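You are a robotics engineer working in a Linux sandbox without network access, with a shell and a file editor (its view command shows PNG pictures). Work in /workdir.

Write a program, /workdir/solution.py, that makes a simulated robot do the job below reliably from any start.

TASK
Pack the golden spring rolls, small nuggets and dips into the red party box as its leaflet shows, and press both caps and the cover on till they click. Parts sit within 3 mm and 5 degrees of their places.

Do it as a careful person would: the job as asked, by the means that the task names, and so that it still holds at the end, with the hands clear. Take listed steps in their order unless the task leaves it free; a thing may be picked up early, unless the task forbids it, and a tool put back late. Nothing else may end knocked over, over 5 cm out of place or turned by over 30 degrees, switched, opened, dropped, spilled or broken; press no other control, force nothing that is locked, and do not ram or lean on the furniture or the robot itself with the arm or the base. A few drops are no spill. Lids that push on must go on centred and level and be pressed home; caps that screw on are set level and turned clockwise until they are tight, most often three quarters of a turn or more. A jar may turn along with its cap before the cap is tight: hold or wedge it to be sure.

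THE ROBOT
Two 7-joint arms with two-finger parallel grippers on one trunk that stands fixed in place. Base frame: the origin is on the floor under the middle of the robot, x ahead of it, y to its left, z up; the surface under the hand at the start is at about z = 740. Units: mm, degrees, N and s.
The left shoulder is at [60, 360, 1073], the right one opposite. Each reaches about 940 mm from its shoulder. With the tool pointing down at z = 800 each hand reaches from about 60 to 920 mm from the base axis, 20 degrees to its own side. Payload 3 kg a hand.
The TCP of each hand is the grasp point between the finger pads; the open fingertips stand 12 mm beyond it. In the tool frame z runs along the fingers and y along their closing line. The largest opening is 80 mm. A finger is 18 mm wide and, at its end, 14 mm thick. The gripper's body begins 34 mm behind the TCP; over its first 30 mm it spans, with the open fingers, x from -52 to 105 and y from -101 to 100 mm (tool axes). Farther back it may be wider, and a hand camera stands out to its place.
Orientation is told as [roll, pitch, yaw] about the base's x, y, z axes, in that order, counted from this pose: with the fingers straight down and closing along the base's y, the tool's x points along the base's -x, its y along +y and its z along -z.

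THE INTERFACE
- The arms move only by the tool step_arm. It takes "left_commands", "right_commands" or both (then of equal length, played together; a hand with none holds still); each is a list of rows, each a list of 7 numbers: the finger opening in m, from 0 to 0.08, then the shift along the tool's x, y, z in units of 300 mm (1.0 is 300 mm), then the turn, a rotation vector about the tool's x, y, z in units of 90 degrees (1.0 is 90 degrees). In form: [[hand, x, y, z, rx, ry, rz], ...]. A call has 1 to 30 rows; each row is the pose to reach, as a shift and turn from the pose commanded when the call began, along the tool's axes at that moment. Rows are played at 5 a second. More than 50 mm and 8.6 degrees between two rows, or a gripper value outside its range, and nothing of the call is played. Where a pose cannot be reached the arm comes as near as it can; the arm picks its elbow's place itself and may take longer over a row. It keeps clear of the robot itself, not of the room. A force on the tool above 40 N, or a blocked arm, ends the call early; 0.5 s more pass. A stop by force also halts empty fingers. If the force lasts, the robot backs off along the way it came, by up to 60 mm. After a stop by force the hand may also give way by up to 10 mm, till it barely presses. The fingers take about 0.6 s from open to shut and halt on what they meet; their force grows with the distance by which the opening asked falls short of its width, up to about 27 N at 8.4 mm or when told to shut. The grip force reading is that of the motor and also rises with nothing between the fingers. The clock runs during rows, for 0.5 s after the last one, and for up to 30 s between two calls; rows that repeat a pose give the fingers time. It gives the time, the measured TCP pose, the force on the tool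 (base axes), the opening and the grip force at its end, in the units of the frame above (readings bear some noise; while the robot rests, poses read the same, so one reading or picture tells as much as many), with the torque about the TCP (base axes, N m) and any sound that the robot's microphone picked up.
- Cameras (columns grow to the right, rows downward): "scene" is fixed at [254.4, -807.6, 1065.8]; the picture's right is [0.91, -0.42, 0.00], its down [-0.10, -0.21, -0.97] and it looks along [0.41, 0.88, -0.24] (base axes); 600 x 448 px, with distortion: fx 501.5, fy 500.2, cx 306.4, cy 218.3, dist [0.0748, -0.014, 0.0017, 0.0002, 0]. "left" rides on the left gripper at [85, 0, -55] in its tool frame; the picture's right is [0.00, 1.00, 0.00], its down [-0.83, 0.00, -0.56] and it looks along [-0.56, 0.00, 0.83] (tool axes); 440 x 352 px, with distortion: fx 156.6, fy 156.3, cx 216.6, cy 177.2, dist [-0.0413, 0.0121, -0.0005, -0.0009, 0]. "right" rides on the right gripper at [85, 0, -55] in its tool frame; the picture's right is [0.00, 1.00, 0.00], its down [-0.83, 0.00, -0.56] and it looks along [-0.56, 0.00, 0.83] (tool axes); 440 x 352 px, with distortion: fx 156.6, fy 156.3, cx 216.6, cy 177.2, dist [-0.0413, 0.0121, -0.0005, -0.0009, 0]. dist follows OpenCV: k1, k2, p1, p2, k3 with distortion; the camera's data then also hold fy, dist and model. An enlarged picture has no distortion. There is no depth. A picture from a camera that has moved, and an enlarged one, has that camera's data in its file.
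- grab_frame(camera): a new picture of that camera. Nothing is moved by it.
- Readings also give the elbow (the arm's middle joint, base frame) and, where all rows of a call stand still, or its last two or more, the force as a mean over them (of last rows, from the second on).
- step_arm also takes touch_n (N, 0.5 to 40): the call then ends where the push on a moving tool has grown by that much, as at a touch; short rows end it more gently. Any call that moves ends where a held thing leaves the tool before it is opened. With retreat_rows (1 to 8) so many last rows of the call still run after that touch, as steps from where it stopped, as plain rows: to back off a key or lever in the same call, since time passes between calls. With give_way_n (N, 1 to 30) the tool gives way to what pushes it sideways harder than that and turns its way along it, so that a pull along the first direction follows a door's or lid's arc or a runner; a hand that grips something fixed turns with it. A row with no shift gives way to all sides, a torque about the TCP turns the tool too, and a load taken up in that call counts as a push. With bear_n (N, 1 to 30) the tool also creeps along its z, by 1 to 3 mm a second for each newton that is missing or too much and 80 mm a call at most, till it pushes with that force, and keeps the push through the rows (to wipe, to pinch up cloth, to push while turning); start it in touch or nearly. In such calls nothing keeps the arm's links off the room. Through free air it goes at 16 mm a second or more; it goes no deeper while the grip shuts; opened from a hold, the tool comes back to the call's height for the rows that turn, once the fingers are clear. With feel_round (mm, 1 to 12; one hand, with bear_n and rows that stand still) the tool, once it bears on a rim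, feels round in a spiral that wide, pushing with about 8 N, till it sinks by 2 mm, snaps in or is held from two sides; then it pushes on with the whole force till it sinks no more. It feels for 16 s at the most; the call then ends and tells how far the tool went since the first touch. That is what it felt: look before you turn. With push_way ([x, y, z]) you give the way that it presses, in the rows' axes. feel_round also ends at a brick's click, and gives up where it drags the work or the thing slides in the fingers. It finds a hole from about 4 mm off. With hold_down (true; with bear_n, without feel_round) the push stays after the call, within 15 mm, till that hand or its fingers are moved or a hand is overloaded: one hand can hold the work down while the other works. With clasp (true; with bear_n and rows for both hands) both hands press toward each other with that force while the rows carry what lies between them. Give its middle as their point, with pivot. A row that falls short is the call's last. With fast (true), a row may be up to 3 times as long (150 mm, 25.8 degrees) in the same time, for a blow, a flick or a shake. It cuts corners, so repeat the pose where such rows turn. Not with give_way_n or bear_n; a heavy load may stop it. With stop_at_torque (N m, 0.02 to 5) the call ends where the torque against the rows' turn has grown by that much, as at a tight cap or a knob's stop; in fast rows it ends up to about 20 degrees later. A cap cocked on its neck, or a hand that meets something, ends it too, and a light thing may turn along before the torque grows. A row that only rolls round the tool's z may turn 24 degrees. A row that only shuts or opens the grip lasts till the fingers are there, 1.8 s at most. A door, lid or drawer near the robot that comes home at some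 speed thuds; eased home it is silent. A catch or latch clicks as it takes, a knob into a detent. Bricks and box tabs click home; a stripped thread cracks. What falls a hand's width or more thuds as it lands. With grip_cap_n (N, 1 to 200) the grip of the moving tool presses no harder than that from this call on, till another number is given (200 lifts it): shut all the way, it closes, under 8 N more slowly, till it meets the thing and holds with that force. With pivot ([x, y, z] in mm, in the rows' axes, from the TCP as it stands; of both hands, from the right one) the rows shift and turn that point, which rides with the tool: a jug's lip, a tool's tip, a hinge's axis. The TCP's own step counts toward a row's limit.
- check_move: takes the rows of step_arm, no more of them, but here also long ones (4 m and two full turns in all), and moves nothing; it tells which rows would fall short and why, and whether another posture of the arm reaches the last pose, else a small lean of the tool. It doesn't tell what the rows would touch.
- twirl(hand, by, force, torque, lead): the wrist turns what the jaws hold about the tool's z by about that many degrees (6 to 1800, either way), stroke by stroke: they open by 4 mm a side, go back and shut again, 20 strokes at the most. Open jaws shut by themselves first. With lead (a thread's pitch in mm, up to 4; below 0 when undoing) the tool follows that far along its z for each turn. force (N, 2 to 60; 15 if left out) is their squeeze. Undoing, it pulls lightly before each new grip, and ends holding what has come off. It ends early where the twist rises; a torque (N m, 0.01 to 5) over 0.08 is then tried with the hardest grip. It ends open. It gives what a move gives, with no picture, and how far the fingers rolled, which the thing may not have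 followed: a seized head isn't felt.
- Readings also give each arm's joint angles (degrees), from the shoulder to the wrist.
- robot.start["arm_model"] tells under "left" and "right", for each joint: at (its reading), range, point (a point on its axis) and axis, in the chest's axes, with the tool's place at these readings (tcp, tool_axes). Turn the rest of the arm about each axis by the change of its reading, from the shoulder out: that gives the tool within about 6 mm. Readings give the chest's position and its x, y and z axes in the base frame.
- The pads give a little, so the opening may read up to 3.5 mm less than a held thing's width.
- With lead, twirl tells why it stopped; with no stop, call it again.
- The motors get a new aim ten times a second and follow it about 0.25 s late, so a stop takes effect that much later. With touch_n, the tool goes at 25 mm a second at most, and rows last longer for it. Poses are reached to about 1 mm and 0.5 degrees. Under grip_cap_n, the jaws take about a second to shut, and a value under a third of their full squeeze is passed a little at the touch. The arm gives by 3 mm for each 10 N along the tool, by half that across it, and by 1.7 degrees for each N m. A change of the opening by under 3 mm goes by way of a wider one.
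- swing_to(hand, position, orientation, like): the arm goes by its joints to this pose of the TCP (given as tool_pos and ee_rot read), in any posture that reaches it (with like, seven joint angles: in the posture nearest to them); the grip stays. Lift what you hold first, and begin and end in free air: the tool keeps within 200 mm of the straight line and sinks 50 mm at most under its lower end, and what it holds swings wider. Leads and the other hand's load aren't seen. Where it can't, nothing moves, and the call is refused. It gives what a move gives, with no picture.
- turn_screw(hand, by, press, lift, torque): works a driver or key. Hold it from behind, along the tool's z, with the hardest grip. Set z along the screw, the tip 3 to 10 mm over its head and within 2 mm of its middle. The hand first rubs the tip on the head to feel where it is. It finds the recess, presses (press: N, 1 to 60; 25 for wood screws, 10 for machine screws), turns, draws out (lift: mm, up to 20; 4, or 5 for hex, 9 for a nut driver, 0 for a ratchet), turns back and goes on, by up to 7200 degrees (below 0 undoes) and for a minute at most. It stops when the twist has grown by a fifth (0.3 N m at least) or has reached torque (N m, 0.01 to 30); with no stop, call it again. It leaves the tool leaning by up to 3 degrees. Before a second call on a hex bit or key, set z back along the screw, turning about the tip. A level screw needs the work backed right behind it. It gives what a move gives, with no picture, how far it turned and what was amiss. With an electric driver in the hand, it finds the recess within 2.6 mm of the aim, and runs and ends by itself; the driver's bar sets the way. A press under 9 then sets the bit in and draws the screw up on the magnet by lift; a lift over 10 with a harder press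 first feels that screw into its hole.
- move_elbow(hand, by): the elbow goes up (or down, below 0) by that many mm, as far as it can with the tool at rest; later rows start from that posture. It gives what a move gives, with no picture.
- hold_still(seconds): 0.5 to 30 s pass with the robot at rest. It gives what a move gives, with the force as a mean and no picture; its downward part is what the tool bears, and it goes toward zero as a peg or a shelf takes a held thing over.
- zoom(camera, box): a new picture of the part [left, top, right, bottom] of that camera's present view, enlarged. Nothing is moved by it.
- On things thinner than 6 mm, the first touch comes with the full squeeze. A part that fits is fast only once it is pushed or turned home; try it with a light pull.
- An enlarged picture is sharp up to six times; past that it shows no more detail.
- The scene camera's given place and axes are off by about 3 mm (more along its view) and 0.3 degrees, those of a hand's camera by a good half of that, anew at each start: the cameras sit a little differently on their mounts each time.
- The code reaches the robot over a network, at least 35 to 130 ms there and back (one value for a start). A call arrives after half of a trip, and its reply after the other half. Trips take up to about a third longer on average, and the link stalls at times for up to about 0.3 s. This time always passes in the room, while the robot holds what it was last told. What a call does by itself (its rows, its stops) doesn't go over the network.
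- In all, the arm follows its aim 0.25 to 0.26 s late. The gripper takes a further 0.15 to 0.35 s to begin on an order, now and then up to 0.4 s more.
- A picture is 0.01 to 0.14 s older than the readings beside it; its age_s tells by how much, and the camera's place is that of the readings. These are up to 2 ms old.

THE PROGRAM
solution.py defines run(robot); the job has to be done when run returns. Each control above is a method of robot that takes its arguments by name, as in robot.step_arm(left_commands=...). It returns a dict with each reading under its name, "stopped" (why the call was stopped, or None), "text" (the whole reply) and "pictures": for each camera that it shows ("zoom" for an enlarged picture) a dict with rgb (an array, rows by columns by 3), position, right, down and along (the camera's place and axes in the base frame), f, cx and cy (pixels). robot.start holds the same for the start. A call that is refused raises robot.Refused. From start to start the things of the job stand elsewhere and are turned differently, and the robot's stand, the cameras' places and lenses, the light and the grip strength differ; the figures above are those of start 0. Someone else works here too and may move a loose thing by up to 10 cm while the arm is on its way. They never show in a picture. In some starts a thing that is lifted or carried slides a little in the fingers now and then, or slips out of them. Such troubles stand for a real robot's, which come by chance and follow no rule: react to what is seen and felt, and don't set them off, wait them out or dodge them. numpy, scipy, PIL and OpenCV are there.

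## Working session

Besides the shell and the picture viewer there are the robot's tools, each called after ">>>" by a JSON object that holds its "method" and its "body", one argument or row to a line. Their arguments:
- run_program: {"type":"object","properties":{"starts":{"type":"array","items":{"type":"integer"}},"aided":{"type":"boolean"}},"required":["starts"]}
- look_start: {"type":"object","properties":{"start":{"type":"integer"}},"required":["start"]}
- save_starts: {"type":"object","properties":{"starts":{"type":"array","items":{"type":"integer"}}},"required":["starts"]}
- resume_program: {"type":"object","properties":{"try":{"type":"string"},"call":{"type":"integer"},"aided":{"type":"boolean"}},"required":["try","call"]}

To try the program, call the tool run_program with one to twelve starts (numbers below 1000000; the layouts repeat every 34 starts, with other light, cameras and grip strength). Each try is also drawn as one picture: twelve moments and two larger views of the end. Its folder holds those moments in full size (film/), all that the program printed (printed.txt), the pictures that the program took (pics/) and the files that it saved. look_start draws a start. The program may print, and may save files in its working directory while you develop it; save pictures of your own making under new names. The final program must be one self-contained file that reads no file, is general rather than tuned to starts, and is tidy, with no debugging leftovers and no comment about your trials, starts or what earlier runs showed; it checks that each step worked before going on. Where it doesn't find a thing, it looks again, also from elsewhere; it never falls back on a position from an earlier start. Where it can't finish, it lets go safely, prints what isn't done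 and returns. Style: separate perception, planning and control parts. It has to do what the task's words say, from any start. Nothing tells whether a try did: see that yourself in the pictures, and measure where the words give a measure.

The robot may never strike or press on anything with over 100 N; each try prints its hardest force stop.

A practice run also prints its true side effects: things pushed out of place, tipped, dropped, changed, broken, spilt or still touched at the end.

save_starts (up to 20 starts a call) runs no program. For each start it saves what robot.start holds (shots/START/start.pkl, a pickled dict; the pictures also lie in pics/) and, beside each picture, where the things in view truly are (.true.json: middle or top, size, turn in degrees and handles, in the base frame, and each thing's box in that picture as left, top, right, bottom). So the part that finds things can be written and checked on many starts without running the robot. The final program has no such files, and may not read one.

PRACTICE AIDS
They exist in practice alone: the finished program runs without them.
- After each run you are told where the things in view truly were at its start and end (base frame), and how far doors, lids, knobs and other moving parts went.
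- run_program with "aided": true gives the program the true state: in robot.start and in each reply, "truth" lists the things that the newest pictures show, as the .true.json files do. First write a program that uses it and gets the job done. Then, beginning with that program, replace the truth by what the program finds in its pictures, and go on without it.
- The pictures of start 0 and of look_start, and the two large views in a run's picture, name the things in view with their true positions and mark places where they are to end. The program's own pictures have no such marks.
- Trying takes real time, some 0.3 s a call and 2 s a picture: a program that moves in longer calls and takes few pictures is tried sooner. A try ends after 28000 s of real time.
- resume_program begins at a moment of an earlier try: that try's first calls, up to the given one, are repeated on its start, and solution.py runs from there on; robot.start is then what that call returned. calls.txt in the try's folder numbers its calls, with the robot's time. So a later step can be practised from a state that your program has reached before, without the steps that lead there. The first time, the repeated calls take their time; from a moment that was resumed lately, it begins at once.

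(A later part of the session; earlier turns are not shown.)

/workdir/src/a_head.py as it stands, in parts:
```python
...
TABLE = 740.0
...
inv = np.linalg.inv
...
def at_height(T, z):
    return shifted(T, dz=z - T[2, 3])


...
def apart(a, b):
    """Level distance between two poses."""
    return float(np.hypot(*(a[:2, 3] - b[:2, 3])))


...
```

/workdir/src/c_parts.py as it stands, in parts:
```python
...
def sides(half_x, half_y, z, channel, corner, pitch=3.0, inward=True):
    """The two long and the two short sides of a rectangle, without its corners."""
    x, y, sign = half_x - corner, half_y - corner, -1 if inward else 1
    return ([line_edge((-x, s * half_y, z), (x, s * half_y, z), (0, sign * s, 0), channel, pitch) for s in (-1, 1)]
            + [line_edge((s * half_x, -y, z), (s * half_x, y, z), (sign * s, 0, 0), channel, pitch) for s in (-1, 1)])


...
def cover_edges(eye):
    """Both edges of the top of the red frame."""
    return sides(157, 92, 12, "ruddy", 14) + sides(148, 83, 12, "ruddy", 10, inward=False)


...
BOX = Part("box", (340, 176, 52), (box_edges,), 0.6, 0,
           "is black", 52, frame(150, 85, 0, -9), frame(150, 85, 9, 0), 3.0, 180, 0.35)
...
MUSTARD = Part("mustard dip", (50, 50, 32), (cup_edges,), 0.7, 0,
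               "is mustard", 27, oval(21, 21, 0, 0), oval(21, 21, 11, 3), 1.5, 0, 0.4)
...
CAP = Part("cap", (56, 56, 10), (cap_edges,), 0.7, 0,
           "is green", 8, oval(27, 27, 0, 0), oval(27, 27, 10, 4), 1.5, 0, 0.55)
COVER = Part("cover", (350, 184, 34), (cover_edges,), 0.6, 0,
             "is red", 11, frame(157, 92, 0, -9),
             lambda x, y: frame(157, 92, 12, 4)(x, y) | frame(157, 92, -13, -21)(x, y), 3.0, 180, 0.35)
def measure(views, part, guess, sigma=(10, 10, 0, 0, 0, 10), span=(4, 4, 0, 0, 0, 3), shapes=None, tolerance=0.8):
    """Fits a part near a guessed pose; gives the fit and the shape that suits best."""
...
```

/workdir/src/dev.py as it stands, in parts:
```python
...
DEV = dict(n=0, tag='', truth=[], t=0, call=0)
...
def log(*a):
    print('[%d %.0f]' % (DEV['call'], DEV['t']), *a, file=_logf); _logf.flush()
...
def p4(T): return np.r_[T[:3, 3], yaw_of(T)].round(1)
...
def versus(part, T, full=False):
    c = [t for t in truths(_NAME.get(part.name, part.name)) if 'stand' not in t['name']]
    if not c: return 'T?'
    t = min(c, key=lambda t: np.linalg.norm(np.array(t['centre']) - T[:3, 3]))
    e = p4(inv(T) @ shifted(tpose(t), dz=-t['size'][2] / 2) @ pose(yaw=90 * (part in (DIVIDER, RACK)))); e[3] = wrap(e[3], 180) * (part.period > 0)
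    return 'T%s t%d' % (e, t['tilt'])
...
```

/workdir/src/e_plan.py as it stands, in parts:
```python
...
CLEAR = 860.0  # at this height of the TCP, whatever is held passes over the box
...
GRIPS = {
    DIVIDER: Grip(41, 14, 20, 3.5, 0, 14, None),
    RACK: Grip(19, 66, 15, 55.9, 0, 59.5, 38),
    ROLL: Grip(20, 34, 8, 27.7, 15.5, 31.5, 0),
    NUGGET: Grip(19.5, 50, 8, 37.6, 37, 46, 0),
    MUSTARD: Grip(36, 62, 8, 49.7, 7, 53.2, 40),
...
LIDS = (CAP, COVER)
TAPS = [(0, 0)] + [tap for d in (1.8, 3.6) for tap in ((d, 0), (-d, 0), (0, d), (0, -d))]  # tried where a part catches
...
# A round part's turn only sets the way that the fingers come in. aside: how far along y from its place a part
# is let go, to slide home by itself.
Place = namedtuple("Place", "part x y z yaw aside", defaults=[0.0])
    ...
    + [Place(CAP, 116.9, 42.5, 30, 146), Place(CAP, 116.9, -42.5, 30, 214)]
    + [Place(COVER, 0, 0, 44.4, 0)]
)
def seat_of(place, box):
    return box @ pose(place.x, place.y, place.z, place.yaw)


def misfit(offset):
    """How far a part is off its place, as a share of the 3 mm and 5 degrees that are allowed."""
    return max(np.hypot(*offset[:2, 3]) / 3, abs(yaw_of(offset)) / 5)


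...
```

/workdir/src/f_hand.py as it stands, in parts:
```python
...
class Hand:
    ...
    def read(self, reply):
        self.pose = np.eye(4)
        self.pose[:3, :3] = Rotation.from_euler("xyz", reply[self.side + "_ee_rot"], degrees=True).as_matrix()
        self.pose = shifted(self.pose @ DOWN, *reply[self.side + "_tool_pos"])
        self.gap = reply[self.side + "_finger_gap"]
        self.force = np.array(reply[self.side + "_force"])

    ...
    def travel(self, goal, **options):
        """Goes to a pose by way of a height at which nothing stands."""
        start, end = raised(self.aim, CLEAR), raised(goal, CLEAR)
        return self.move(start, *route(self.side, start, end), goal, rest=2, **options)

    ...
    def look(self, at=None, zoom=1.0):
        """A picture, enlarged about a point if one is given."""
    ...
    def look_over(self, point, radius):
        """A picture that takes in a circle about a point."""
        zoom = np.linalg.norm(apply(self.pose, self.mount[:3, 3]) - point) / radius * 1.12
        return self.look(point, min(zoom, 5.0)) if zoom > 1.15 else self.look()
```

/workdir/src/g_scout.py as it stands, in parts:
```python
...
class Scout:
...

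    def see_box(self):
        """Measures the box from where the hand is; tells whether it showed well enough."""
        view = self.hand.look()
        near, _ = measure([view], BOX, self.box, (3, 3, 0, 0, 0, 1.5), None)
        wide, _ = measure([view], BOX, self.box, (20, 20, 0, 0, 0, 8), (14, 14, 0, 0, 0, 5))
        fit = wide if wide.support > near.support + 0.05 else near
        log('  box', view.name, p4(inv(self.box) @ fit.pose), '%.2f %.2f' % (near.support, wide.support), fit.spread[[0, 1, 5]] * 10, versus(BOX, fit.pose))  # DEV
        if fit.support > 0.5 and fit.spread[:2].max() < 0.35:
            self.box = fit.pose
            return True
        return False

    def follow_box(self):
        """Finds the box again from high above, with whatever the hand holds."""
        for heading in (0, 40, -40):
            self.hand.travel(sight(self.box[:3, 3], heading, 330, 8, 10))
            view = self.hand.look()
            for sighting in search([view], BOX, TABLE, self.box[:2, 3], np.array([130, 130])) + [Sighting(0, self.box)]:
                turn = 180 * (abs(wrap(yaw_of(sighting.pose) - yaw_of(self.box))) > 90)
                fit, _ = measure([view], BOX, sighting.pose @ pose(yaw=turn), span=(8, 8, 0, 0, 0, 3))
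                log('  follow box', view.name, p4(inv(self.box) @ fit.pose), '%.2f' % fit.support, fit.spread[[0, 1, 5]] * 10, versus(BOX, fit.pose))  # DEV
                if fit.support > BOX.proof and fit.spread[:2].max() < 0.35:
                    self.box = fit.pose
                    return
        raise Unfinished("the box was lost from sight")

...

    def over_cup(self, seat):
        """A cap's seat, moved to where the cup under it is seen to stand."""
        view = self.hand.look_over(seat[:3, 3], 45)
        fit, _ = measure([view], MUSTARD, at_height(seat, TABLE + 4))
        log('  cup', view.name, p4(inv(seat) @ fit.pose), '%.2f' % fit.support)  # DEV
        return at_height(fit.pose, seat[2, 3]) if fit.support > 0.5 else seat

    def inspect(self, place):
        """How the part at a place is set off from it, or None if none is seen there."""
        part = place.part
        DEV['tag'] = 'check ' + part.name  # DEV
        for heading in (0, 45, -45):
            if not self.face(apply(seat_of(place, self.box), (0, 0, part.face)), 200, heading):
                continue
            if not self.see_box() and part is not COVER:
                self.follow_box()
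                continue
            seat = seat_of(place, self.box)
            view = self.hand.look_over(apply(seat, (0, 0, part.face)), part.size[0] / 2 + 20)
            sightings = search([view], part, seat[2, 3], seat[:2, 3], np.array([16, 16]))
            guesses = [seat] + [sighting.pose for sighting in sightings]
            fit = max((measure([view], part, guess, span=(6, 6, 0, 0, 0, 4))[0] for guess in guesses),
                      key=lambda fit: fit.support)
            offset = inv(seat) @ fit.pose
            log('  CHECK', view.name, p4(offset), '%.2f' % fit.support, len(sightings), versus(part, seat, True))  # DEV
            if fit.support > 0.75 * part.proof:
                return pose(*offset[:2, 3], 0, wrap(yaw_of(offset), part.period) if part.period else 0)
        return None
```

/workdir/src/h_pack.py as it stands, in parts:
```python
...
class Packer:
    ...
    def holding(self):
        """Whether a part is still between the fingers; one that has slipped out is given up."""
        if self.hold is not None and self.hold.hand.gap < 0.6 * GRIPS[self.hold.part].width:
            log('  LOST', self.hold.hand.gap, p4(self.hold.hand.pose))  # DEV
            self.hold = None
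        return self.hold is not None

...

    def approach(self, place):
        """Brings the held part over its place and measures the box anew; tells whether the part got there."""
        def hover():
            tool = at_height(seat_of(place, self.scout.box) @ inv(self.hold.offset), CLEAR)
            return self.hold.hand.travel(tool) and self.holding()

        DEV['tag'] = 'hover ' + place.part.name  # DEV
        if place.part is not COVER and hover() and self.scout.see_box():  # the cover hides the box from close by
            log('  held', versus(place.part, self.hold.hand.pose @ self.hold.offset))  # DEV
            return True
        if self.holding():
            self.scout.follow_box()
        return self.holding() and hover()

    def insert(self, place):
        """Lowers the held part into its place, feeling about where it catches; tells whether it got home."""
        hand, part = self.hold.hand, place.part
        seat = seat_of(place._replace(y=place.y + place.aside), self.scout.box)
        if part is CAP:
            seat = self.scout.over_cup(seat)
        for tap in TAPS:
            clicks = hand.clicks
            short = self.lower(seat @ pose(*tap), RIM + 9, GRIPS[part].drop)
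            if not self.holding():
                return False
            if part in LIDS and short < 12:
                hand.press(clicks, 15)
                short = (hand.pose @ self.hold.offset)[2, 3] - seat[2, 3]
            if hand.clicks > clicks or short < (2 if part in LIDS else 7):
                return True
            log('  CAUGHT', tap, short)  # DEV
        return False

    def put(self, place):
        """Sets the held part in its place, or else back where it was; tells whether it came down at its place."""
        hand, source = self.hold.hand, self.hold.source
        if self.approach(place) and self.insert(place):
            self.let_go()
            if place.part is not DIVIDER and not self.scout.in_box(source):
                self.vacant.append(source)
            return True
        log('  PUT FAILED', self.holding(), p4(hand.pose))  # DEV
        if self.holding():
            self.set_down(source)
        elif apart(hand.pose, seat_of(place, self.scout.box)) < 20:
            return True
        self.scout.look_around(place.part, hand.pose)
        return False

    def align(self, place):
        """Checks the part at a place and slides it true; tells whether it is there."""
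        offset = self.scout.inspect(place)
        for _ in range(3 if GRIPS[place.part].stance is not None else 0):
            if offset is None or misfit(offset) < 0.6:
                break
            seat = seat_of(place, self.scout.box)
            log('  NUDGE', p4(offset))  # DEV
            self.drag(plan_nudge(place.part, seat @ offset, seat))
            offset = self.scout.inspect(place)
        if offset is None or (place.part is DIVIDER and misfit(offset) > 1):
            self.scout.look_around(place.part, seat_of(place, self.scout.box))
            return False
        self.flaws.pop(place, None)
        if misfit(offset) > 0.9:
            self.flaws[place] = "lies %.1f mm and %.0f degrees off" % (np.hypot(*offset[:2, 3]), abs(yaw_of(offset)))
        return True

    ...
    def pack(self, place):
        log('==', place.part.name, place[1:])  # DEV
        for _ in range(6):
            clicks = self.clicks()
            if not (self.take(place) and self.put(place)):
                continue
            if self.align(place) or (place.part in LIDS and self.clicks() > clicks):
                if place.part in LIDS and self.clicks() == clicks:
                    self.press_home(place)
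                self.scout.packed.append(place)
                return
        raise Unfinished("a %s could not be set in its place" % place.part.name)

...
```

View /workdir/viz/a.png

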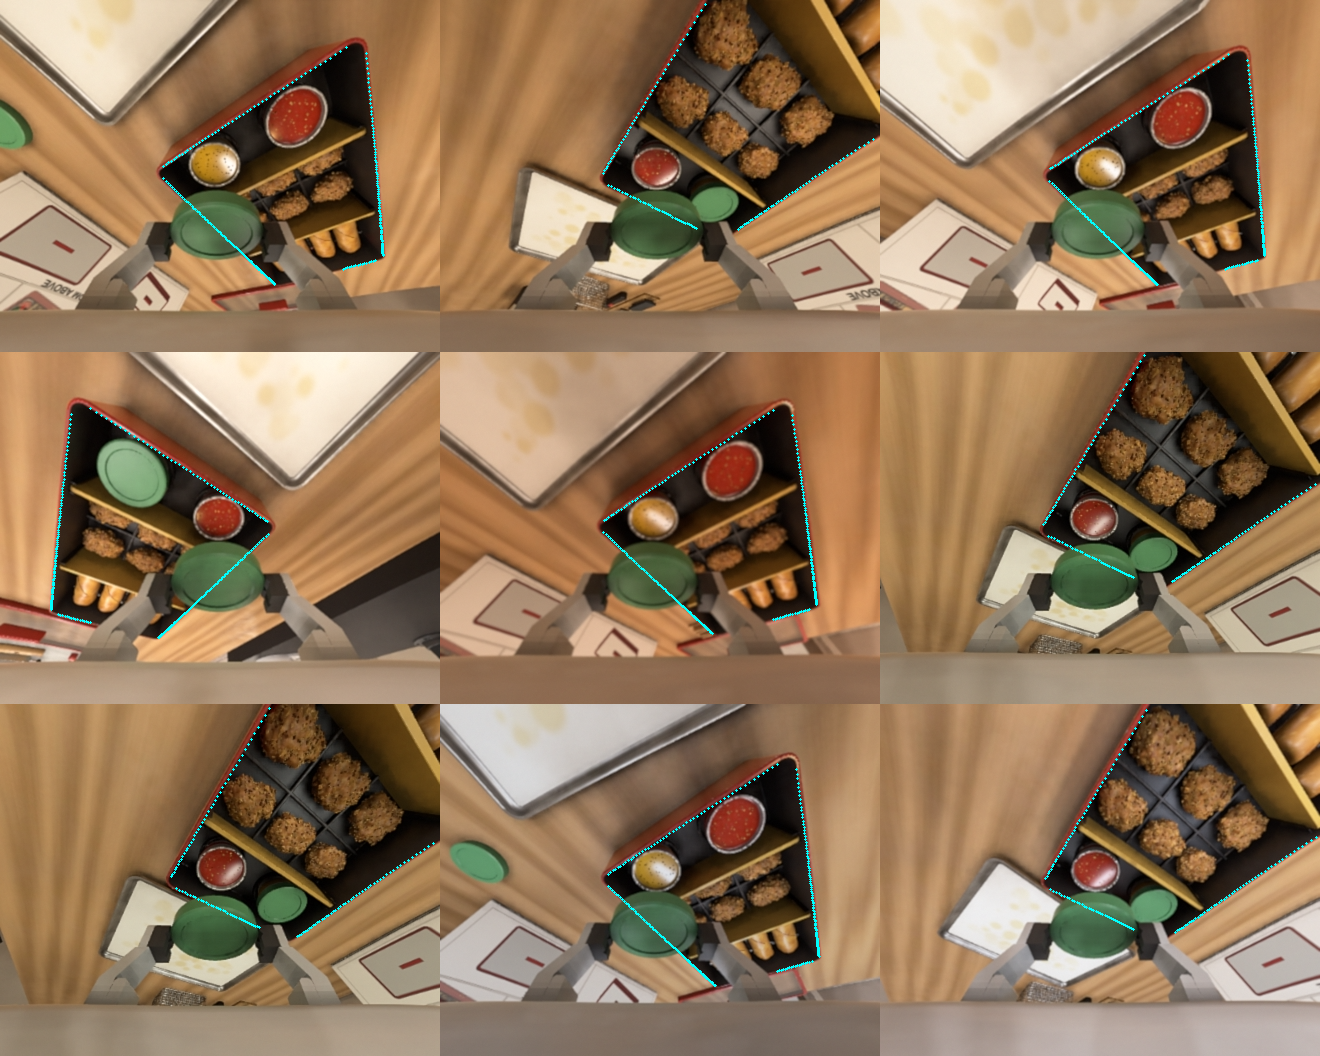

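```bash
cd /workdir && python3 - <<'EOF'
p='src/c_parts.py'; s=open(p).read()
s=s.replace('''sides(157, 92, 12, "ruddy", 14) + sides(148, 83, 12, "ruddy", 10, inward=False)''','''sides(157, 92, 10.2, "ruddy", 14) + sides(148, 83, 10.2, "ruddy", 10, inward=False)''')
open(p,'w').write(s)

p='src/e_plan.py'; s=open(p).read()
s=s.replace("Place(COVER, 0, 0, 44.4, 0)","Place(COVER, 0, 0, 44, 0)")
s=s.replace("# is let go, to slide home by itself.","# is let go, where the fingers need room; it is slid home afterwards.")
open(p,'w').write(s)

p='src/g_scout.py'; s=open(p).read()
a=s.index('    def see_box(self):'); b=s.index('    def follow_box(self):')
s=s[:a]+'''    def see_box(self):
        """Tells whether the box's pose is sure: a clear view measures it anew, a partial one can only confirm it."""
        view = self.hand.look()
        near, _ = measure([view], BOX, self.box, (3, 3, 0, 0, 0, 1.5), None)
        wide, _ = measure([view], BOX, self.box, (20, 20, 0, 0, 0, 8), (14, 14, 0, 0, 0, 5))
        fit = wide if wide.support > near.support + 0.05 else near
        log('  box', view.name, p4(inv(self.box) @ fit.pose), '%.2f %.2f' % (near.support, wide.support), fit.spread[[0, 1, 5]] * 10, versus(BOX, fit.pose))  # DEV
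        if fit.support > 0.7 and fit.spread[:2].max() < 0.15:
            self.box = fit.pose
            return True
        return fit.support > 0.55 and apart(fit.pose, self.box) < 2.5

'''+s[b:]
s=s.replace("if fit.support > BOX.proof and fit.spread[:2].max() < 0.35:","if fit.support > BOX.proof and fit.spread[:2].max() < 0.2:")
a=s.index('    def over_cup(self, seat):'); b=s.index('    def inspect(self, place):')
s=s[:a]+'''    def see_cup(self, seat):
        """A cap's seat, moved to where the cup is seen to stand, or None if no cup shows there."""
        view = self.hand.look_over(seat[:3, 3], 45)
        fit, _ = measure([view], MUSTARD, at_height(seat, TABLE + 4), span=(8, 8, 0, 0, 0, 0))
        log('  cup', view.name, p4(inv(seat) @ fit.pose), '%.2f' % fit.support)  # DEV
        return at_height(fit.pose, seat[2, 3]) if fit.support > 0.6 else None

'''+s[b:]
open(p,'w').write(s)

p='src/h_pack.py'; s=open(p).read()
a=s.index('    def approach(self, place):'); b=s.index('        for tap in TAPS:')
s=s[:a]+'''    def approach(self, place):
        """Brings the held part over its place; gives its seat as seen from there, or None."""
        scout, part = self.scout, place.part
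        DEV['tag'] = 'hover ' + part.name  # DEV
        for from_afar in (part is COVER, True):  # from close by, the cover hides the box
            if from_afar:
                scout.follow_box()
            seat = seat_of(place, scout.box)
            arrived = self.holding() and self.hold.hand.travel(at_height(seat @ inv(self.hold.offset), CLEAR))
            if not self.holding():
                return None
            if arrived and part is CAP:
                seat = scout.see_cup(seat)
                if seat is not None:
                    return seat
            elif arrived and (from_afar or scout.see_box()):
                log('  held', versus(part, self.hold.hand.pose @ self.hold.offset))  # DEV
                return seat_of(place._replace(y=place.y + place.aside), scout.box)
        return None

    def insert(self, seat):
        """Lowers the held part into its seat, feeling about where it catches; tells whether it got home."""
        hand, part = self.hold.hand, self.hold.part
'''+s[b:]
s=s.replace('''        if self.approach(place) and self.insert(place):
''','''        seat = self.approach(place)
        if seat is not None and self.insert(seat):
''')
s=s.replace('''    def align(self, place):
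        """Checks the part at a place and slides it true; tells whether it is there."""
        offset = self.scout.inspect(place)
        for _ in range(3 if GRIPS[place.part].stance is not None else 0):
            if offset is None or misfit(offset) < 0.6:
                break
''','''    def align(self, place, strokes=0):
        """Checks the part at a place and slides it true, with at least so many strokes; tells whether it is there."""
        offset = self.scout.inspect(place)
        for stroke in range(3 if GRIPS[place.part].stance is not None else 0):
            if offset is None or (misfit(offset) < 0.6 and stroke >= strokes):
                break
''')
s=s.replace("if self.align(place) or (place.part in LIDS","if self.align(place, place.aside != 0) or (place.part in LIDS")
open(p,'w').write(s)
EOF
./mk.sh dev; cat > chk.sh <<'EOF'
#!/bin/bash
for r in /workdir/runs/$1*; do echo "## $r"; head -5 $r/printed.txt; grep -E "CAUGHT|LOST|FAILED|NUDGE|SURVEY|PRESS|around|  draw|fetch|reach|left the|thud|blocked" $r/log.txt | grep -v '^\[2 0\]' | cut -c1-130; echo "snaps $(grep -c 'heard: snap' $r/log.txt) follows $(grep -c 'follow box' $r/log.txt)"; done
EOF
chmod +x chk.sh
```

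```text
(no output)
```

>>> {"method": "run_program", "body": {
  "starts": [42,43,44,46,47,50,52,53],
  "aided": true
}}

```text
start 42: the program ran to its end; ended at 1222 s after 659 calls; force stops 0; side effects: none; picture: runs/014_start42/film.png
truly, at the start (base frame, mm): party box middle [604.0, 123.0, 766.0], turned -89.0 degrees; gold divider middle [640.0, 337.0, 768.0], turned -90.0 degrees; gold divider middle [640.0, 307.0, 768.0], turned -90.0 degrees; roll rack middle [774.0, 206.0, 749.0], turned 2.0 degrees; golden spring roll middle [569.0, -128.0, 755.0], turned 6.0 degrees; golden spring roll middle [575.0, -176.0, 755.0], turned 1.0 degrees; golden spring roll middle [575.0, -224.0, 755.0], turned 5.0 degrees; golden spring roll middle [580.0, -272.0, 755.0], turned 0.0 degrees; small nugget middle [667.0, -130.0, 754.0], turned 11.0 degrees; small nugget middle [671.0, -194.0, 754.0], turned -7.0 degrees; small nugget middle [675.0, -258.0, 754.0], turned 7.0 degrees; small nugget middle [735.0, -126.0, 754.0], turned -3.0 degrees; small nugget middle [739.0, -190.0, 754.0], turned 15.0 degrees; small nugget middle [743.0, -254.0, 754.0], turned 0.0 degrees; chili dip cup middle [785.0, 53.0, 756.0], turned -104.0 degrees; mustard dip cup middle [737.0, -20.0, 756.0], turned -92.0 degrees
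truly, at the end (base frame, mm): party box middle [606.0, 125.0, 766.0], turned -90.0 degrees; gold divider middle [605.0, 157.0, 766.0], turned -90.0 degrees; gold divider middle [606.0, 44.0, 766.0], turned -90.0 degrees; roll rack middle [607.0, 217.0, 753.0], turned 90.0 degrees; golden spring roll middle [664.0, 217.0, 763.0], turned -90.0 degrees; golden spring roll middle [587.0, 217.0, 763.0], turned -89.0 degrees; golden spring roll middle [626.0, 218.0, 763.0], turned -90.0 degrees; golden spring roll middle [549.0, 217.0, 763.0], turned -90.0 degrees; small nugget middle [663.0, 128.0, 754.0], turned -1.0 degrees; small nugget middle [606.0, 129.0, 754.0], turned 0.0 degrees; small nugget middle [606.0, 72.0, 754.0], turned 2.0 degrees; small nugget middle [550.0, 128.0, 754.0], turned 1.0 degrees; small nugget middle [663.0, 73.0, 754.0], turned 1.0 degrees; small nugget middle [549.0, 71.0, 754.0], turned 2.0 degrees; chili dip cup middle [565.0, 8.0, 760.0], turned -159.0 degrees; mustard dip cup middle [649.0, 8.0, 760.0], turned -66.0 degrees
Stopped: a cap could not be set in its place
Not done: the cap at (117, 42) in the box is not packed.
Not done: the cap at (117, -42) in the box is not packed.
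Not done: the cover at (0, 0) in the box is not packed.

start 43: the program ran to its end; ended at 1217 s after 676 calls; force stops 0; side effects: none; picture: runs/014_start43/film.png
truly, at the start (base frame, mm): party box middle [586.0, 119.0, 766.0], turned -88.0 degrees; gold divider middle [586.0, 342.0, 768.0], turned -79.0 degrees; gold divider middle [592.0, 313.0, 768.0], turned -79.0 degrees; roll rack middle [771.0, 206.0, 749.0], turned -6.0 degrees; golden spring roll middle [506.0, -143.0, 755.0], turned 2.0 degrees; golden spring roll middle [509.0, -191.0, 755.0], turned -3.0 degrees; golden spring roll middle [505.0, -239.0, 755.0], turned 1.0 degrees; golden spring roll middle [508.0, -287.0, 755.0], turned -4.0 degrees; small nugget middle [604.0, -152.0, 754.0], turned 7.0 degrees; small nugget middle [603.0, -216.0, 754.0], turned -11.0 degrees; small nugget middle [603.0, -280.0, 754.0], turned 3.0 degrees; small nugget middle [672.0, -153.0, 754.0], turned -7.0 degrees; small nugget middle [671.0, -217.0, 754.0], turned 11.0 degrees; small nugget middle [671.0, -281.0, 754.0], turned -4.0 degrees; chili dip cup middle [755.0, 76.0, 756.0], turned -75.0 degrees; mustard dip cup middle [764.0, -66.0, 756.0], turned -76.0 degrees
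truly, at the end (base frame, mm): party box middle [587.0, 117.0, 766.0], turned -88.0 degrees; gold divider middle [585.0, 149.0, 766.0], turned -88.0 degrees; gold divider middle [589.0, 35.0, 766.0], turned -88.0 degrees; roll rack middle [584.0, 209.0, 753.0], turned -89.0 degrees; golden spring roll middle [603.0, 209.0, 763.0], turned -89.0 degrees; golden spring roll middle [566.0, 209.0, 763.0], turned -89.0 degrees; golden spring roll middle [642.0, 211.0, 763.0], turned -88.0 degrees; golden spring roll middle [527.0, 207.0, 763.0], turned -88.0 degrees; small nugget middle [587.0, 121.0, 754.0], turned 1.0 degrees; small nugget middle [530.0, 118.0, 754.0], turned 2.0 degrees; small nugget middle [643.0, 121.0, 754.0], turned 2.0 degrees; small nugget middle [533.0, 62.0, 754.0], turned 1.0 degrees; small nugget middle [646.0, 67.0, 754.0], turned 2.0 degrees; small nugget middle [588.0, 65.0, 754.0], turned 2.0 degrees; dip cup cap middle [632.0, 1.0, 775.0], turned -39.0 degrees; dip cup cap middle [548.0, 0.0, 775.0], turned -91.0 degrees

start 44: the program ran to its end; ended at 1119 s after 642 calls; force stops 0; side effects: none; picture: runs/014_start44/film.png
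truly, at the start (base frame, mm): party box middle [555.0, 116.0, 766.0], turned -84.0 degrees; gold divider middle [602.0, 337.0, 768.0], turned -91.0 degrees; gold divider middle [602.0, 307.0, 768.0], turned -91.0 degrees; roll rack middle [771.0, 222.0, 749.0], turned -5.0 degrees; golden spring roll middle [554.0, -125.0, 755.0], turned 2.0 degrees; golden spring roll middle [556.0, -173.0, 755.0], turned -3.0 degrees; golden spring roll middle [552.0, -221.0, 755.0], turned 1.0 degrees; golden spring roll middle [553.0, -269.0, 755.0], turned -4.0 degrees; small nugget middle [651.0, -135.0, 754.0], turned 7.0 degrees; small nugget middle [650.0, -199.0, 754.0], turned -11.0 degrees; small nugget middle [649.0, -263.0, 754.0], turned 3.0 degrees; small nugget middle [719.0, -137.0, 754.0], turned -7.0 degrees; small nugget middle [718.0, -201.0, 754.0], turned 11.0 degrees; small nugget middle [717.0, -265.0, 754.0], turned -4.0 degrees; chili dip cup middle [789.0, 67.0, 756.0], turned -98.0 degrees; mustard dip cup middle [712.0, 10.0, 756.0], turned -107.0 degrees
truly, at the end (base frame, mm): party box middle [555.0, 115.0, 766.0], turned -84.0 degrees; gold divider middle [564.0, 34.0, 766.0], turned -84.0 degrees; gold divider middle [552.0, 148.0, 766.0], turned -84.0 degrees; roll rack middle [546.0, 206.0, 753.0], turned -84.0 degrees; golden spring roll middle [527.0, 204.0, 763.0], turned -83.0 degrees; golden spring roll middle [564.0, 209.0, 763.0], turned -84.0 degrees; golden spring roll middle [602.0, 214.0, 763.0], turned -84.0 degrees; golden spring roll middle [488.0, 202.0, 763.0], turned -84.0 degrees; small nugget middle [499.0, 112.0, 754.0], turned 6.0 degrees; small nugget middle [618.0, 69.0, 754.0], turned 6.0 degrees; small nugget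 middle [556.0, 117.0, 754.0], turned 7.0 degrees; small nugget middle [613.0, 125.0, 754.0], turned 7.0 degrees; small nugget middle [562.0, 62.0, 754.0], turned 7.0 degrees; small nugget middle [506.0, 56.0, 754.0], turned 7.0 degrees; dip cup cap middle [610.0, 5.0, 775.0], turned -107.0 degrees; dip cup cap middle [527.0, -6.0, 775.0], turned -162.0 degrees

start 46: the program ran to its end; ended at 1246 s after 687 calls; force stops 0; side effects: none; picture: runs/014_start46/film.png
truly, at the start (base frame, mm): party box middle [584.0, 113.0, 766.0], turned -82.0 degrees; gold divider middle [598.0, 340.0, 768.0], turned -88.0 degrees; gold divider middle [599.0, 310.0, 768.0], turned -88.0 degrees; roll rack middle [769.0, 197.0, 749.0], turned -4.0 degrees; golden spring roll middle [529.0, -147.0, 755.0], turned 0.0 degrees; golden spring roll middle [529.0, -195.0, 755.0], turned -5.0 degrees; golden spring roll middle [524.0, -243.0, 755.0], turned -1.0 degrees; golden spring roll middle [525.0, -291.0, 755.0], turned -6.0 degrees; small nugget middle [626.0, -160.0, 754.0], turned 5.0 degrees; small nugget middle [623.0, -224.0, 754.0], turned -13.0 degrees; small nugget middle [620.0, -288.0, 754.0], turned 1.0 degrees; small nugget middle [694.0, -163.0, 754.0], turned -9.0 degrees; small nugget middle [691.0, -227.0, 754.0], turned 9.0 degrees; small nugget middle [688.0, -291.0, 754.0], turned -6.0 degrees; chili dip cup middle [756.0, 41.0, 756.0], turned -81.0 degrees; mustard dip cup middle [784.0, -51.0, 756.0], turned -108.0 degrees
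truly, at the end (base frame, mm): party box middle [584.0, 113.0, 766.0], turned -82.0 degrees; gold divider middle [596.0, 32.0, 766.0], turned -82.0 degrees; gold divider middle [579.0, 145.0, 766.0], turned -82.0 degrees; roll rack middle [571.0, 203.0, 753.0], turned -82.0 degrees; golden spring roll middle [590.0, 207.0, 763.0], turned -82.0 degrees; golden spring roll middle [515.0, 196.0, 763.0], turned -82.0 degrees; golden spring roll middle [628.0, 212.0, 763.0], turned -82.0 degrees; golden spring roll middle [553.0, 201.0, 763.0], turned -82.0 degrees; small nugget middle [648.0, 68.0, 754.0], turned 7.0 degrees; small nugget middle [527.0, 108.0, 754.0], turned 8.0 degrees; small nugget middle [640.0, 123.0, 754.0], turned 9.0 degrees; small nugget middle [536.0, 52.0, 754.0], turned 9.0 degrees; small nugget middle [584.0, 115.0, 754.0], turned 9.0 degrees; small nugget middle [591.0, 61.0, 754.0], turned 9.0 degrees; dip cup cap middle [559.0, -9.0, 775.0], turned -83.0 degrees; dip cup cap middle [642.0, 2.0, 775.0], turned -26.0 degrees

start 47: the program ran to its end; ended at 1326 s after 775 calls; force stops 0; side effects: none; picture: runs/014_start47/film.png
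truly, at the start (base frame, mm): party box middle [596.0, 112.0, 766.0], turned -94.0 degrees; gold divider middle [545.0, 357.0, 768.0], turned -94.0 degrees; gold divider middle [544.0, 327.0, 768.0], turned -94.0 degrees; roll rack middle [773.0, 188.0, 749.0], turned -5.0 degrees; golden spring roll middle [554.0, -140.0, 755.0], turned 8.0 degrees; golden spring roll middle [561.0, -188.0, 755.0], turned 3.0 degrees; golden spring roll middle [562.0, -236.0, 755.0], turned 7.0 degrees; golden spring roll middle [569.0, -283.0, 755.0], turned 2.0 degrees; small nugget middle [652.0, -140.0, 754.0], turned 13.0 degrees; small nugget middle [658.0, -203.0, 754.0], turned -5.0 degrees; small nugget middle [663.0, -267.0, 754.0], turned 9.0 degrees; small nugget middle [720.0, -134.0, 754.0], turned -1.0 degrees; small nugget middle [726.0, -198.0, 754.0], turned 17.0 degrees; small nugget middle [731.0, -261.0, 754.0], turned 2.0 degrees; chili dip cup middle [748.0, 43.0, 756.0], turned -86.0 degrees; mustard dip cup middle [773.0, -30.0, 756.0], turned -81.0 degrees
truly, at the end (base frame, mm): party box middle [598.0, 113.0, 766.0], turned -94.0 degrees; gold divider middle [592.0, 31.0, 766.0], turned -94.0 degrees; gold divider middle [599.0, 145.0, 766.0], turned -94.0 degrees; roll rack middle [604.0, 204.0, 753.0], turned -94.0 degrees; golden spring roll middle [661.0, 201.0, 763.0], turned -94.0 degrees; golden spring roll middle [586.0, 206.0, 763.0], turned -94.0 degrees; golden spring roll middle [624.0, 202.0, 763.0], turned -94.0 degrees; golden spring roll middle [547.0, 209.0, 763.0], turned -94.0 degrees; small nugget middle [655.0, 111.0, 754.0], turned -5.0 degrees; small nugget middle [594.0, 60.0, 754.0], turned -4.0 degrees; small nugget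 middle [598.0, 116.0, 754.0], turned -3.0 degrees; small nugget middle [538.0, 64.0, 754.0], turned -3.0 degrees; small nugget middle [651.0, 56.0, 754.0], turned -3.0 degrees; small nugget middle [542.0, 119.0, 754.0], turned -3.0 degrees; dip cup cap middle [633.0, -8.0, 775.0], turned -53.0 degrees; dip cup cap middle [549.0, 1.0, 775.0], turned 33.0 degrees

start 50: the program ran to its end; ended at 1391 s after 764 calls; force stops 0; side effects: none; picture: runs/014_start50/film.png
truly, at the start (base frame, mm): party box middle [573.0, 96.0, 766.0], turned -86.0 degrees; gold divider middle [597.0, 335.0, 768.0], turned -89.0 degrees; gold divider middle [597.0, 305.0, 768.0], turned -89.0 degrees; roll rack middle [771.0, 215.0, 749.0], turned 10.0 degrees; golden spring roll middle [573.0, -145.0, 755.0], turned 7.0 degrees; golden spring roll middle [579.0, -192.0, 755.0], turned 2.0 degrees; golden spring roll middle [579.0, -240.0, 755.0], turned 6.0 degrees; golden spring roll middle [586.0, -288.0, 755.0], turned 1.0 degrees; small nugget middle [671.0, -146.0, 754.0], turned 12.0 degrees; small nugget middle [676.0, -210.0, 754.0], turned -6.0 degrees; small nugget middle [680.0, -274.0, 754.0], turned 8.0 degrees; small nugget middle [739.0, -141.0, 754.0], turned -2.0 degrees; small nugget middle [743.0, -205.0, 754.0], turned 16.0 degrees; small nugget middle [748.0, -269.0, 754.0], turned 1.0 degrees; chili dip cup middle [786.0, 44.0, 756.0], turned -116.0 degrees; mustard dip cup middle [778.0, -34.0, 756.0], turned -97.0 degrees
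truly, at the end (base frame, mm): party box middle [574.0, 98.0, 766.0], turned -87.0 degrees; gold divider middle [573.0, 130.0, 766.0], turned -87.0 degrees; gold divider middle [578.0, 17.0, 766.0], turned -87.0 degrees; roll rack middle [569.0, 189.0, 753.0], turned 94.0 degrees; golden spring roll middle [626.0, 192.0, 763.0], turned -86.0 degrees; golden spring roll middle [512.0, 186.0, 763.0], turned -86.0 degrees; golden spring roll middle [588.0, 190.0, 763.0], turned -87.0 degrees; golden spring roll middle [550.0, 188.0, 763.0], turned -86.0 degrees; small nugget middle [632.0, 103.0, 754.0], turned 3.0 degrees; small nugget middle [577.0, 46.0, 754.0], turned 4.0 degrees; small nugget middle [575.0, 100.0, 754.0], turned 4.0 degrees; small nugget middle [522.0, 42.0, 754.0], turned 4.0 degrees; small nugget middle [635.0, 48.0, 754.0], turned 3.0 degrees; small nugget middle [519.0, 98.0, 754.0], turned 4.0 degrees; dip cup cap middle [538.0, -21.0, 775.0], turned -82.0 degrees; dip cup cap middle [623.0, -17.0, 775.0], turned -90.0 degrees

start 52: the program ran to its end; ended at 1436 s after 789 calls; force stops 0; side effects: none; picture: runs/014_start52/film.png
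truly, at the start (base frame, mm): party box middle [560.0, 87.0, 766.0], turned -88.0 degrees; gold divider middle [718.0, 351.0, 768.0], turned -88.0 degrees; gold divider middle [718.0, 321.0, 768.0], turned -88.0 degrees; roll rack middle [749.0, 187.0, 749.0], turned -14.0 degrees; golden spring roll middle [558.0, -140.0, 755.0], turned -8.0 degrees; golden spring roll middle [551.0, -188.0, 755.0], turned -13.0 degrees; golden spring roll middle [539.0, -234.0, 755.0], turned -9.0 degrees; golden spring roll middle [533.0, -282.0, 755.0], turned -14.0 degrees; small nugget middle [652.0, -167.0, 754.0], turned -3.0 degrees; small nugget middle [640.0, -230.0, 754.0], turned -21.0 degrees; small nugget middle [627.0, -292.0, 754.0], turned -7.0 degrees; small nugget middle [719.0, -180.0, 754.0], turned -17.0 degrees; small nugget middle [707.0, -243.0, 754.0], turned 1.0 degrees; small nugget middle [694.0, -306.0, 754.0], turned -14.0 degrees; chili dip cup middle [761.0, 42.0, 756.0], turned -103.0 degrees; mustard dip cup middle [785.0, -35.0, 756.0], turned -86.0 degrees
truly, at the end (base frame, mm): party box middle [561.0, 89.0, 766.0], turned -88.0 degrees; gold divider middle [563.0, 7.0, 766.0], turned -88.0 degrees; gold divider middle [560.0, 121.0, 766.0], turned -88.0 degrees; roll rack middle [559.0, 179.0, 753.0], turned -88.0 degrees; golden spring roll middle [578.0, 180.0, 763.0], turned -88.0 degrees; golden spring roll middle [540.0, 180.0, 763.0], turned -88.0 degrees; golden spring roll middle [617.0, 182.0, 763.0], turned -88.0 degrees; golden spring roll middle [502.0, 178.0, 763.0], turned -88.0 degrees; small nugget middle [618.0, 93.0, 754.0], turned 1.0 degrees; small nugget middle [620.0, 38.0, 754.0], turned 1.0 degrees; small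 nugget middle [560.0, 91.0, 754.0], turned 2.0 degrees; small nugget middle [505.0, 89.0, 754.0], turned 2.0 degrees; small nugget middle [562.0, 35.0, 754.0], turned 2.0 degrees; small nugget middle [506.0, 34.0, 754.0], turned 2.0 degrees; dip cup cap middle [607.0, -27.0, 775.0], turned -82.0 degrees; dip cup cap middle [523.0, -30.0, 775.0], turned -134.0 degrees

start 53: the program ran to its end; ended at 1426 s after 784 calls; force stops 0; side effects: none; picture: runs/014_start53/film.png
truly, at the start (base frame, mm): party box middle [560.0, 106.0, 766.0], turned -94.0 degrees; gold divider middle [644.0, 333.0, 768.0], turned -88.0 degrees; gold divider middle [645.0, 303.0, 768.0], turned -88.0 degrees; roll rack middle [740.0, 187.0, 749.0], turned 5.0 degrees; golden spring roll middle [609.0, -134.0, 755.0], turned 0.0 degrees; golden spring roll middle [610.0, -182.0, 755.0], turned -5.0 degrees; golden spring roll middle [604.0, -230.0, 755.0], turned -1.0 degrees; golden spring roll middle [605.0, -278.0, 755.0], turned -6.0 degrees; small nugget middle [707.0, -147.0, 754.0], turned 5.0 degrees; small nugget middle [703.0, -211.0, 754.0], turned -13.0 degrees; small nugget middle [700.0, -275.0, 754.0], turned 1.0 degrees; small nugget middle [774.0, -151.0, 754.0], turned -9.0 degrees; small nugget middle [771.0, -215.0, 754.0], turned 9.0 degrees; small nugget middle [768.0, -278.0, 754.0], turned -6.0 degrees; chili dip cup middle [785.0, 51.0, 756.0], turned -77.0 degrees; mustard dip cup middle [739.0, -30.0, 756.0], turned -68.0 degrees
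truly, at the end (base frame, mm): party box middle [563.0, 106.0, 766.0], turned -94.0 degrees; gold divider middle [566.0, 138.0, 766.0], turned -94.0 degrees; gold divider middle [556.0, 25.0, 766.0], turned -94.0 degrees; roll rack middle [569.0, 197.0, 753.0], turned 86.0 degrees; golden spring roll middle [512.0, 202.0, 763.0], turned -94.0 degrees; golden spring roll middle [626.0, 194.0, 763.0], turned -93.0 degrees; golden spring roll middle [588.0, 196.0, 763.0], turned -94.0 degrees; golden spring roll middle [550.0, 200.0, 763.0], turned -94.0 degrees; small nugget middle [563.0, 110.0, 754.0], turned -5.0 degrees; small nugget middle [506.0, 112.0, 754.0], turned -4.0 degrees; small nugget middle [616.0, 51.0, 754.0], turned -4.0 degrees; small nugget middle [503.0, 58.0, 754.0], turned -4.0 degrees; small nugget middle [621.0, 104.0, 754.0], turned -4.0 degrees; small nugget middle [559.0, 54.0, 754.0], turned -3.0 degrees; dip cup cap middle [598.0, -13.0, 775.0], turned -58.0 degrees; dip cup cap middle [513.0, -7.0, 775.0], turned -21.0 degrees
```

```bash
cd /workdir && ./chk.sh 014 | grep -v NUDGE
```

```text
## /workdir/runs/014_start42
Stopped: a cap could not be set in its place
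Not done: the cap at (117, 42) in the box is not packed.
Not done: the cap at (117, -42) in the box is not packed.
Not done: the cover at (0, 0) in the box is not packed.
[490 919]   fetch right [ 859.1 -284.4  739.  -170. ] [ 666.9 -130.9  744.  -170. ] [ 0.  0. 18.  0. 30.  0.]
[511 959]    ! ['right hand out of reach, approached as far as the arm can: row 19 (row 19: joint 1 at its end (1 is at the should
[513 963]   around cap [[886.6, -154.9]]
[515 965]   draw right [ 870.  -158.5  763.9 -166. ] [ 844.7 -164.8  763.9 -166. ] 44.84969990452839
[516 969]    ! ['right hand out of reach, approached as far as the arm can: row 2 (row 2: joint 1 at its end (1 is at the shoulder
[520 974]   draw right [ 870.1 -159.2  764.2 -166.1] [ 844.7 -165.5  764.2 -166.1] 44.96944733107705
[521 978]    ! ['right hand out of reach, approached as far as the arm can: row 4 (row 4: joint 1 at its end (1 is at the shoulder
[525 983]   draw right [ 870.2 -158.9  763.8 -166.1] [ 844.7 -165.2  763.8 -166.1] 44.7618514258005
[526 987]    ! ['right hand out of reach, approached as far as the arm can: row 5 (row 5: joint 1 at its end (1 is at the shoulder
[530 992]   draw right [ 870.1 -158.9  763.9 -166.1] [ 844.7 -165.2  763.9 -166.1] 44.81531900227901
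[531 997]    ! ['right hand out of reach, approached as far as the arm can: row 4 (row 4: joint 1 at its end (1 is at the shoulder
[535 1002]   draw right [ 870.2 -158.8  764.1 -166.1] [ 844.7 -165.2  764.1 -166.1] 44.75355686965099
[536 1006]    ! ['right hand out of reach, approached as far as the arm can: row 4 (row 4: joint 1 at its end (1 is at the shoulde
[542 1013]   around cap [[887.3, -155.3]]
[544 1015]   draw right [ 870.2 -159.1  764.2 -166.1] [ 844.7 -165.4  764.2 -166.1] 44.842314706144975
[545 1019]    ! ['right hand out of reach, approached as far as the arm can: row 2 (row 2: joint 1 at its end (1 is at the shoulde
[549 1024]   draw right [ 870.2 -158.7  764.1 -166. ] [ 844.7 -165.1  764.1 -166. ] 44.723568917661055
[550 1028]    ! ['right hand out of reach, approached as far as the arm can: row 4 (row 4: joint 1 at its end (1 is at the shoulde
[554 1033]   draw right [ 870.3 -158.8  764.1 -166.1] [ 844.7 -165.1  764.1 -166.1] 44.68934228238504
[555 1037]    ! ['right hand out of reach, approached as far as the arm can: row 4 (row 4: joint 1 at its end (1 is at the shoulde
[559 1042]   draw right [ 870.2 -158.8  764.  -166.1] [ 844.7 -165.1  764.  -166.1] 44.77690424012951
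[560 1046]    ! ['right hand out of reach, approached as far as the arm can: row 4 (row 4: joint 1 at its end (1 is at the shoulde
[564 1051]   draw right [ 870.1 -158.9  764.  -166.1] [ 844.7 -165.2  764.  -166.1] 44.81295720984099
[565 1057]    ! ['right hand out of reach, approached as far as the arm can: row 4 (row 4: joint 1 at its end (1 is at the shoulde
[571 1064]   around cap [[887.2, -153.9]]
[573 1066]   draw right [ 870.1 -158.6  764.2 -166. ] [ 844.7 -165.   764.2 -166. ] 44.842501436574935
[574 1070]    ! ['right hand out of reach, approached as far as the arm can: row 2 (row 2: joint 1 at its end (1 is at the shoulde
[578 1074]   draw right [ 870.1 -158.6  764.  -166. ] [ 844.7 -164.9  764.  -166. ] 44.81037810203054
[579 1078]    ! ['right hand out of reach, approached as far as the arm can: row 4 (row 4: joint 1 at its end (1 is at the shoulde
[583 1083]   draw right [ 870.2 -159.1  764.  -166.1] [ 844.7 -165.4  764.  -166.1] 44.84057678227566
[584 1088]    ! ['right hand out of reach, approached as far as the arm can: row 4 (row 4: joint 1 at its end (1 is at the shoulde
[588 1092]   draw right [ 870.1 -158.8  764.1 -166.1] [ 844.7 -165.1  764.1 -166.1] 44.908251644404345
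[589 1097]    ! ['right hand out of reach, approached as far as the arm can: row 4 (row 4: joint 1 at its end (1 is at the shoulde
[593 1101]   draw right [ 870.2 -158.9  764.  -166.1] [ 844.7 -165.2  764.  -166.1] 44.731424058124844
[594 1107]    ! ['right hand out of reach, approached as far as the arm can: row 4 (row 4: joint 1 at its end (1 is at the shoulde
[600 1114]   around cap [[887.3, -153.9]]
[602 1116]   draw right [ 870.1 -158.7  764.  -166. ] [ 844.7 -165.   764.  -166. ] 44.78126198415862
[603 1120]    ! ['right hand out of reach, approached as far as the arm can: row 2 (row 2: joint 1 at its end (1 is at the shoulde
[607 1124]   draw right [ 870.2 -158.9  764.  -166.1] [ 844.7 -165.2  764.  -166.1] 44.735118246261436
[608 1130]    ! ['right hand out of reach, approached as far as the arm can: row 4 (row 4: joint 1 at its end (1 is at the shoulde
[612 1135]   draw right [ 870.2 -159.   764.  -166.1] [ 844.7 -165.3  764.  -166.1] 44.8400419057898
[613 1139]    ! ['right hand out of reach, approached as far as the arm can: row 4 (row 4: joint 1 at its end (1 is at the shoulde
[617 1144]   draw right [ 870.3 -158.9  764.2 -166.1] [ 844.7 -165.2  764.2 -166.1] 44.784517392429734
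[618 1148]    ! ['right hand out of reach, approached as far as the arm can: row 5 (row 5: joint 1 at its end (1 is at the shoulde
[622 1153]   draw right [ 870.2 -159.1  764.  -166.1] [ 844.7 -165.5  764.  -166.1] 44.837497734729936
[623 1157]    ! ['right hand out of reach, approached as far as the arm can: row 4 (row 4: joint 1 at its end (1 is at the shoulde
[629 1164]   around cap [[887.3, -154.2]]
[631 1166]   draw right [ 870.  -159.   764.2 -166.1] [ 844.7 -165.3  764.2 -166.1] 45.01298022450885
[632 1171]    ! ['right hand out of reach, approached as far as the arm can: row 2 (row 2: joint 1 at its end (1 is at the shoulde
[636 1176]   draw right [ 870.1 -158.6  764.  -166. ] [ 844.7 -164.9  764.  -166. ] 44.749340477779015
[637 1181]    ! ['right hand out of reach, approached as far as the arm can: row 4 (row 4: joint 1 at its end (1 is at the shoulde
[641 1185]   draw right [ 870.1 -158.8  763.9 -166.1] [ 844.7 -165.1  763.9 -166.1] 44.83106550338937
[642 1190]    ! ['right hand out of reach, approached as far as the arm can: row 4 (row 4: joint 1 at its end (1 is at the shoulde
[646 1195]   draw right [ 870.2 -158.9  763.9 -166.1] [ 844.7 -165.2  763.9 -166.1] 44.77882067175358
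[647 1201]    ! ['right hand out of reach, approached as far as the arm can: row 5 (row 5: joint 1 at its end (1 is at the shoulde
[651 1206]   draw right [ 870.2 -159.1  764.  -166.1] [ 844.7 -165.4  764.  -166.1] 44.80027971593472
[652 1211]    ! ['right hand out of reach, approached as far as the arm can: row 4 (row 4: joint 1 at its end (1 is at the shoulde
[658 1218]   around cap [[887.3, -154.1]]
snaps 0 follows 0
## /workdir/runs/014_start43
[561 1019]   fetch right [ 862.2 -184.4  738.4 -170. ] [ 603.4 -152.3  744.  -170. ] [ 0.  0. 18.  0. 30.  0.]
snaps 3 follows 1
## /workdir/runs/014_start44
[20 32] SURVEY
[97 178]    ! ['stopped in row 4 (left hand): the held thing left the tool; the commanded pose is now the measured one']
[97 178]   LOST 0.0 [550.5 148.3 840.3   6.3]
[97 178]   PUT FAILED False [550.5 148.3 840.3   6.3]
[485 871]   fetch right [ 864.9 -146.9  739.1 -170. ] [ 651.2 -135.8  744.  -170. ] [ 0.  0. 18.  0. 30.  0.]
[510 918]   PICK FAILED [-0.1  0.1 -4.3  0.   0.2 -0.1] [0.8 0.4 0.4]
[514 923]   around cap [[652.5, -134.1]]
snaps 3 follows 1
## /workdir/runs/014_start46
[479 878]   draw right [ 870.6 -269.   763.1 -173.6] [ 843.6 -272.1  763.1 -173.6] 62.621116267731736
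[491 913]   fetch right [ 862.1 -270.4  738.3 -170. ] [ 625.8 -160.3  744.  -170. ] [ 0.  0. 18.  0. 30.  0.]
[519 962]   PICK FAILED [ 0.3 -0.2 -8.1 -0.3 -0.   0.3] [-0.7 -1.2  0.5]
[523 967]   around cap [[625.5, -158.0]]
[529 976]   around cap [[581.7, -184.9]]
[561 1019]   draw right [ 869.6 -135.9  763.3 -164.5] [ 844.9 -142.7  763.3 -164.5] 39.55683862131286
[576 1054]   fetch right [ 861.9 -137.1  738.3 -160. ] [ 625.8 -160.3  744.  -160. ] [ 0.  0. 18.  0. 30.  0.]
snaps 3 follows 1
## /workdir/runs/014_start47
[564 965]   fetch right [ 861.5 -151.8  739.5 -170. ] [ 652.  -140.5  744.  -170. ] [ 0.  0. 18.  0. 30.  0.]
[613 1043]   draw right [ 856.1 -273.6  764.1 -173.8] [ 836.2 -275.7  764.1 -173.8] 77.06068053899833
[628 1079]   fetch right [ 853.6 -274.2  739.4 -170. ] [ 652.  -140.5  744.  -170. ] [ 0.  0. 18.  0. 30.  0.]
snaps 3 follows 1
## /workdir/runs/014_start50
[501 926]   fetch left [786.6  43.9 739.9 -30. ] [ 671.3 -146.5  744.   -30. ] [  0.    0.   36.7 -15.7   0.  179.3]
[555 1022]   fetch right [ 859.8 -234.3  738.8 -170. ] [ 671.3 -146.5  744.  -170. ] [ 0.  0. 18.  0. 30.  0.]
[582 1073]   PICK FAILED [ 0.3  0.3 -3.8 -0.5 -0.1 -0.2] [ 0.  -0.4  0.8]
[586 1078]   around cap [[670.7, -144.8]]
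[613 1118]   draw right [ 867.1 -148.6  763.7 -165.3] [ 844.7 -154.5  763.7 -165.3] 45.087458922517726
[628 1155]   fetch right [ 862.5 -150.9  739.  -170. ] [ 671.3 -146.5  744.  -170. ] [ 0.  0. 18.  0. 30.  0.]
[730 1331]    ! ['stopped in row 4 (left hand): the held thing left the tool; the commanded pose is now the measured one']
[731 1332]   LOST 0.1 [605.  475.9 859.1   2.9]
[733 1334]   around cover [[604.0, 476.2]]
snaps 3 follows 4
## /workdir/runs/014_start52
[20 35] SURVEY
[124 235]   PICK FAILED [  0.6  -0.5 -11.5   0.2   0.2  -0.1] [-0.3  0.4  0.5]
[128 242]   around rack [[755.3, 158.1]]
[529 977]   fetch right [ 785.   -35.3  739.5 -160. ] [ 652.  -167.2  744.  -160. ] [ 0.   0.  36.7  0.  10.   0. ]
[608 1120]   draw right [ 859.1 -154.1  763.2 -165.5] [ 839.8 -159.   763.2 -165.5] 53.573008538687645
[623 1158]   fetch right [ 857.5 -155.2  738.2 -170. ] [ 652.  -167.7  744.  -170. ] [ 0.  0. 18.  0. 30.  0.]
[648 1207]   PICK FAILED [ 0.2 -0.7 -8.3  0.1 -0.  -0.1] [-1.1  0.   0.8]
[652 1212]   around cap [[654.2, -167.3]]
snaps 3 follows 1
## /workdir/runs/014_start53
[564 1016]   draw right [ 855.1 -153.9  763.  -165.5] [ 835.8 -158.9  763.  -165.5] 57.15357350286945
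[576 1051]   fetch right [ 853.3 -155.8  738.  -170. ] [ 706.2 -148.1  744.  -170. ] [ 0.  0. 18.  0. 30.  0.]
[632 1135]   draw right [ 873.3 -265.8  762.9 -173.4] [ 843.7 -269.2  762.9 -173.4] 59.596961396422444
[643 1167]   fetch right [ 862.3 -267.7  738.3 -170. ] [ 706.2 -148.1  744.  -170. ] [ 0.  0. 18.  0. 30.  0.]
[715 1294]    ! ['right hand out of reach, approached as far as the arm can: row 2 (row 2: joint 1, 2 at its end (1 is at the shou
snaps 3 follows 1
```

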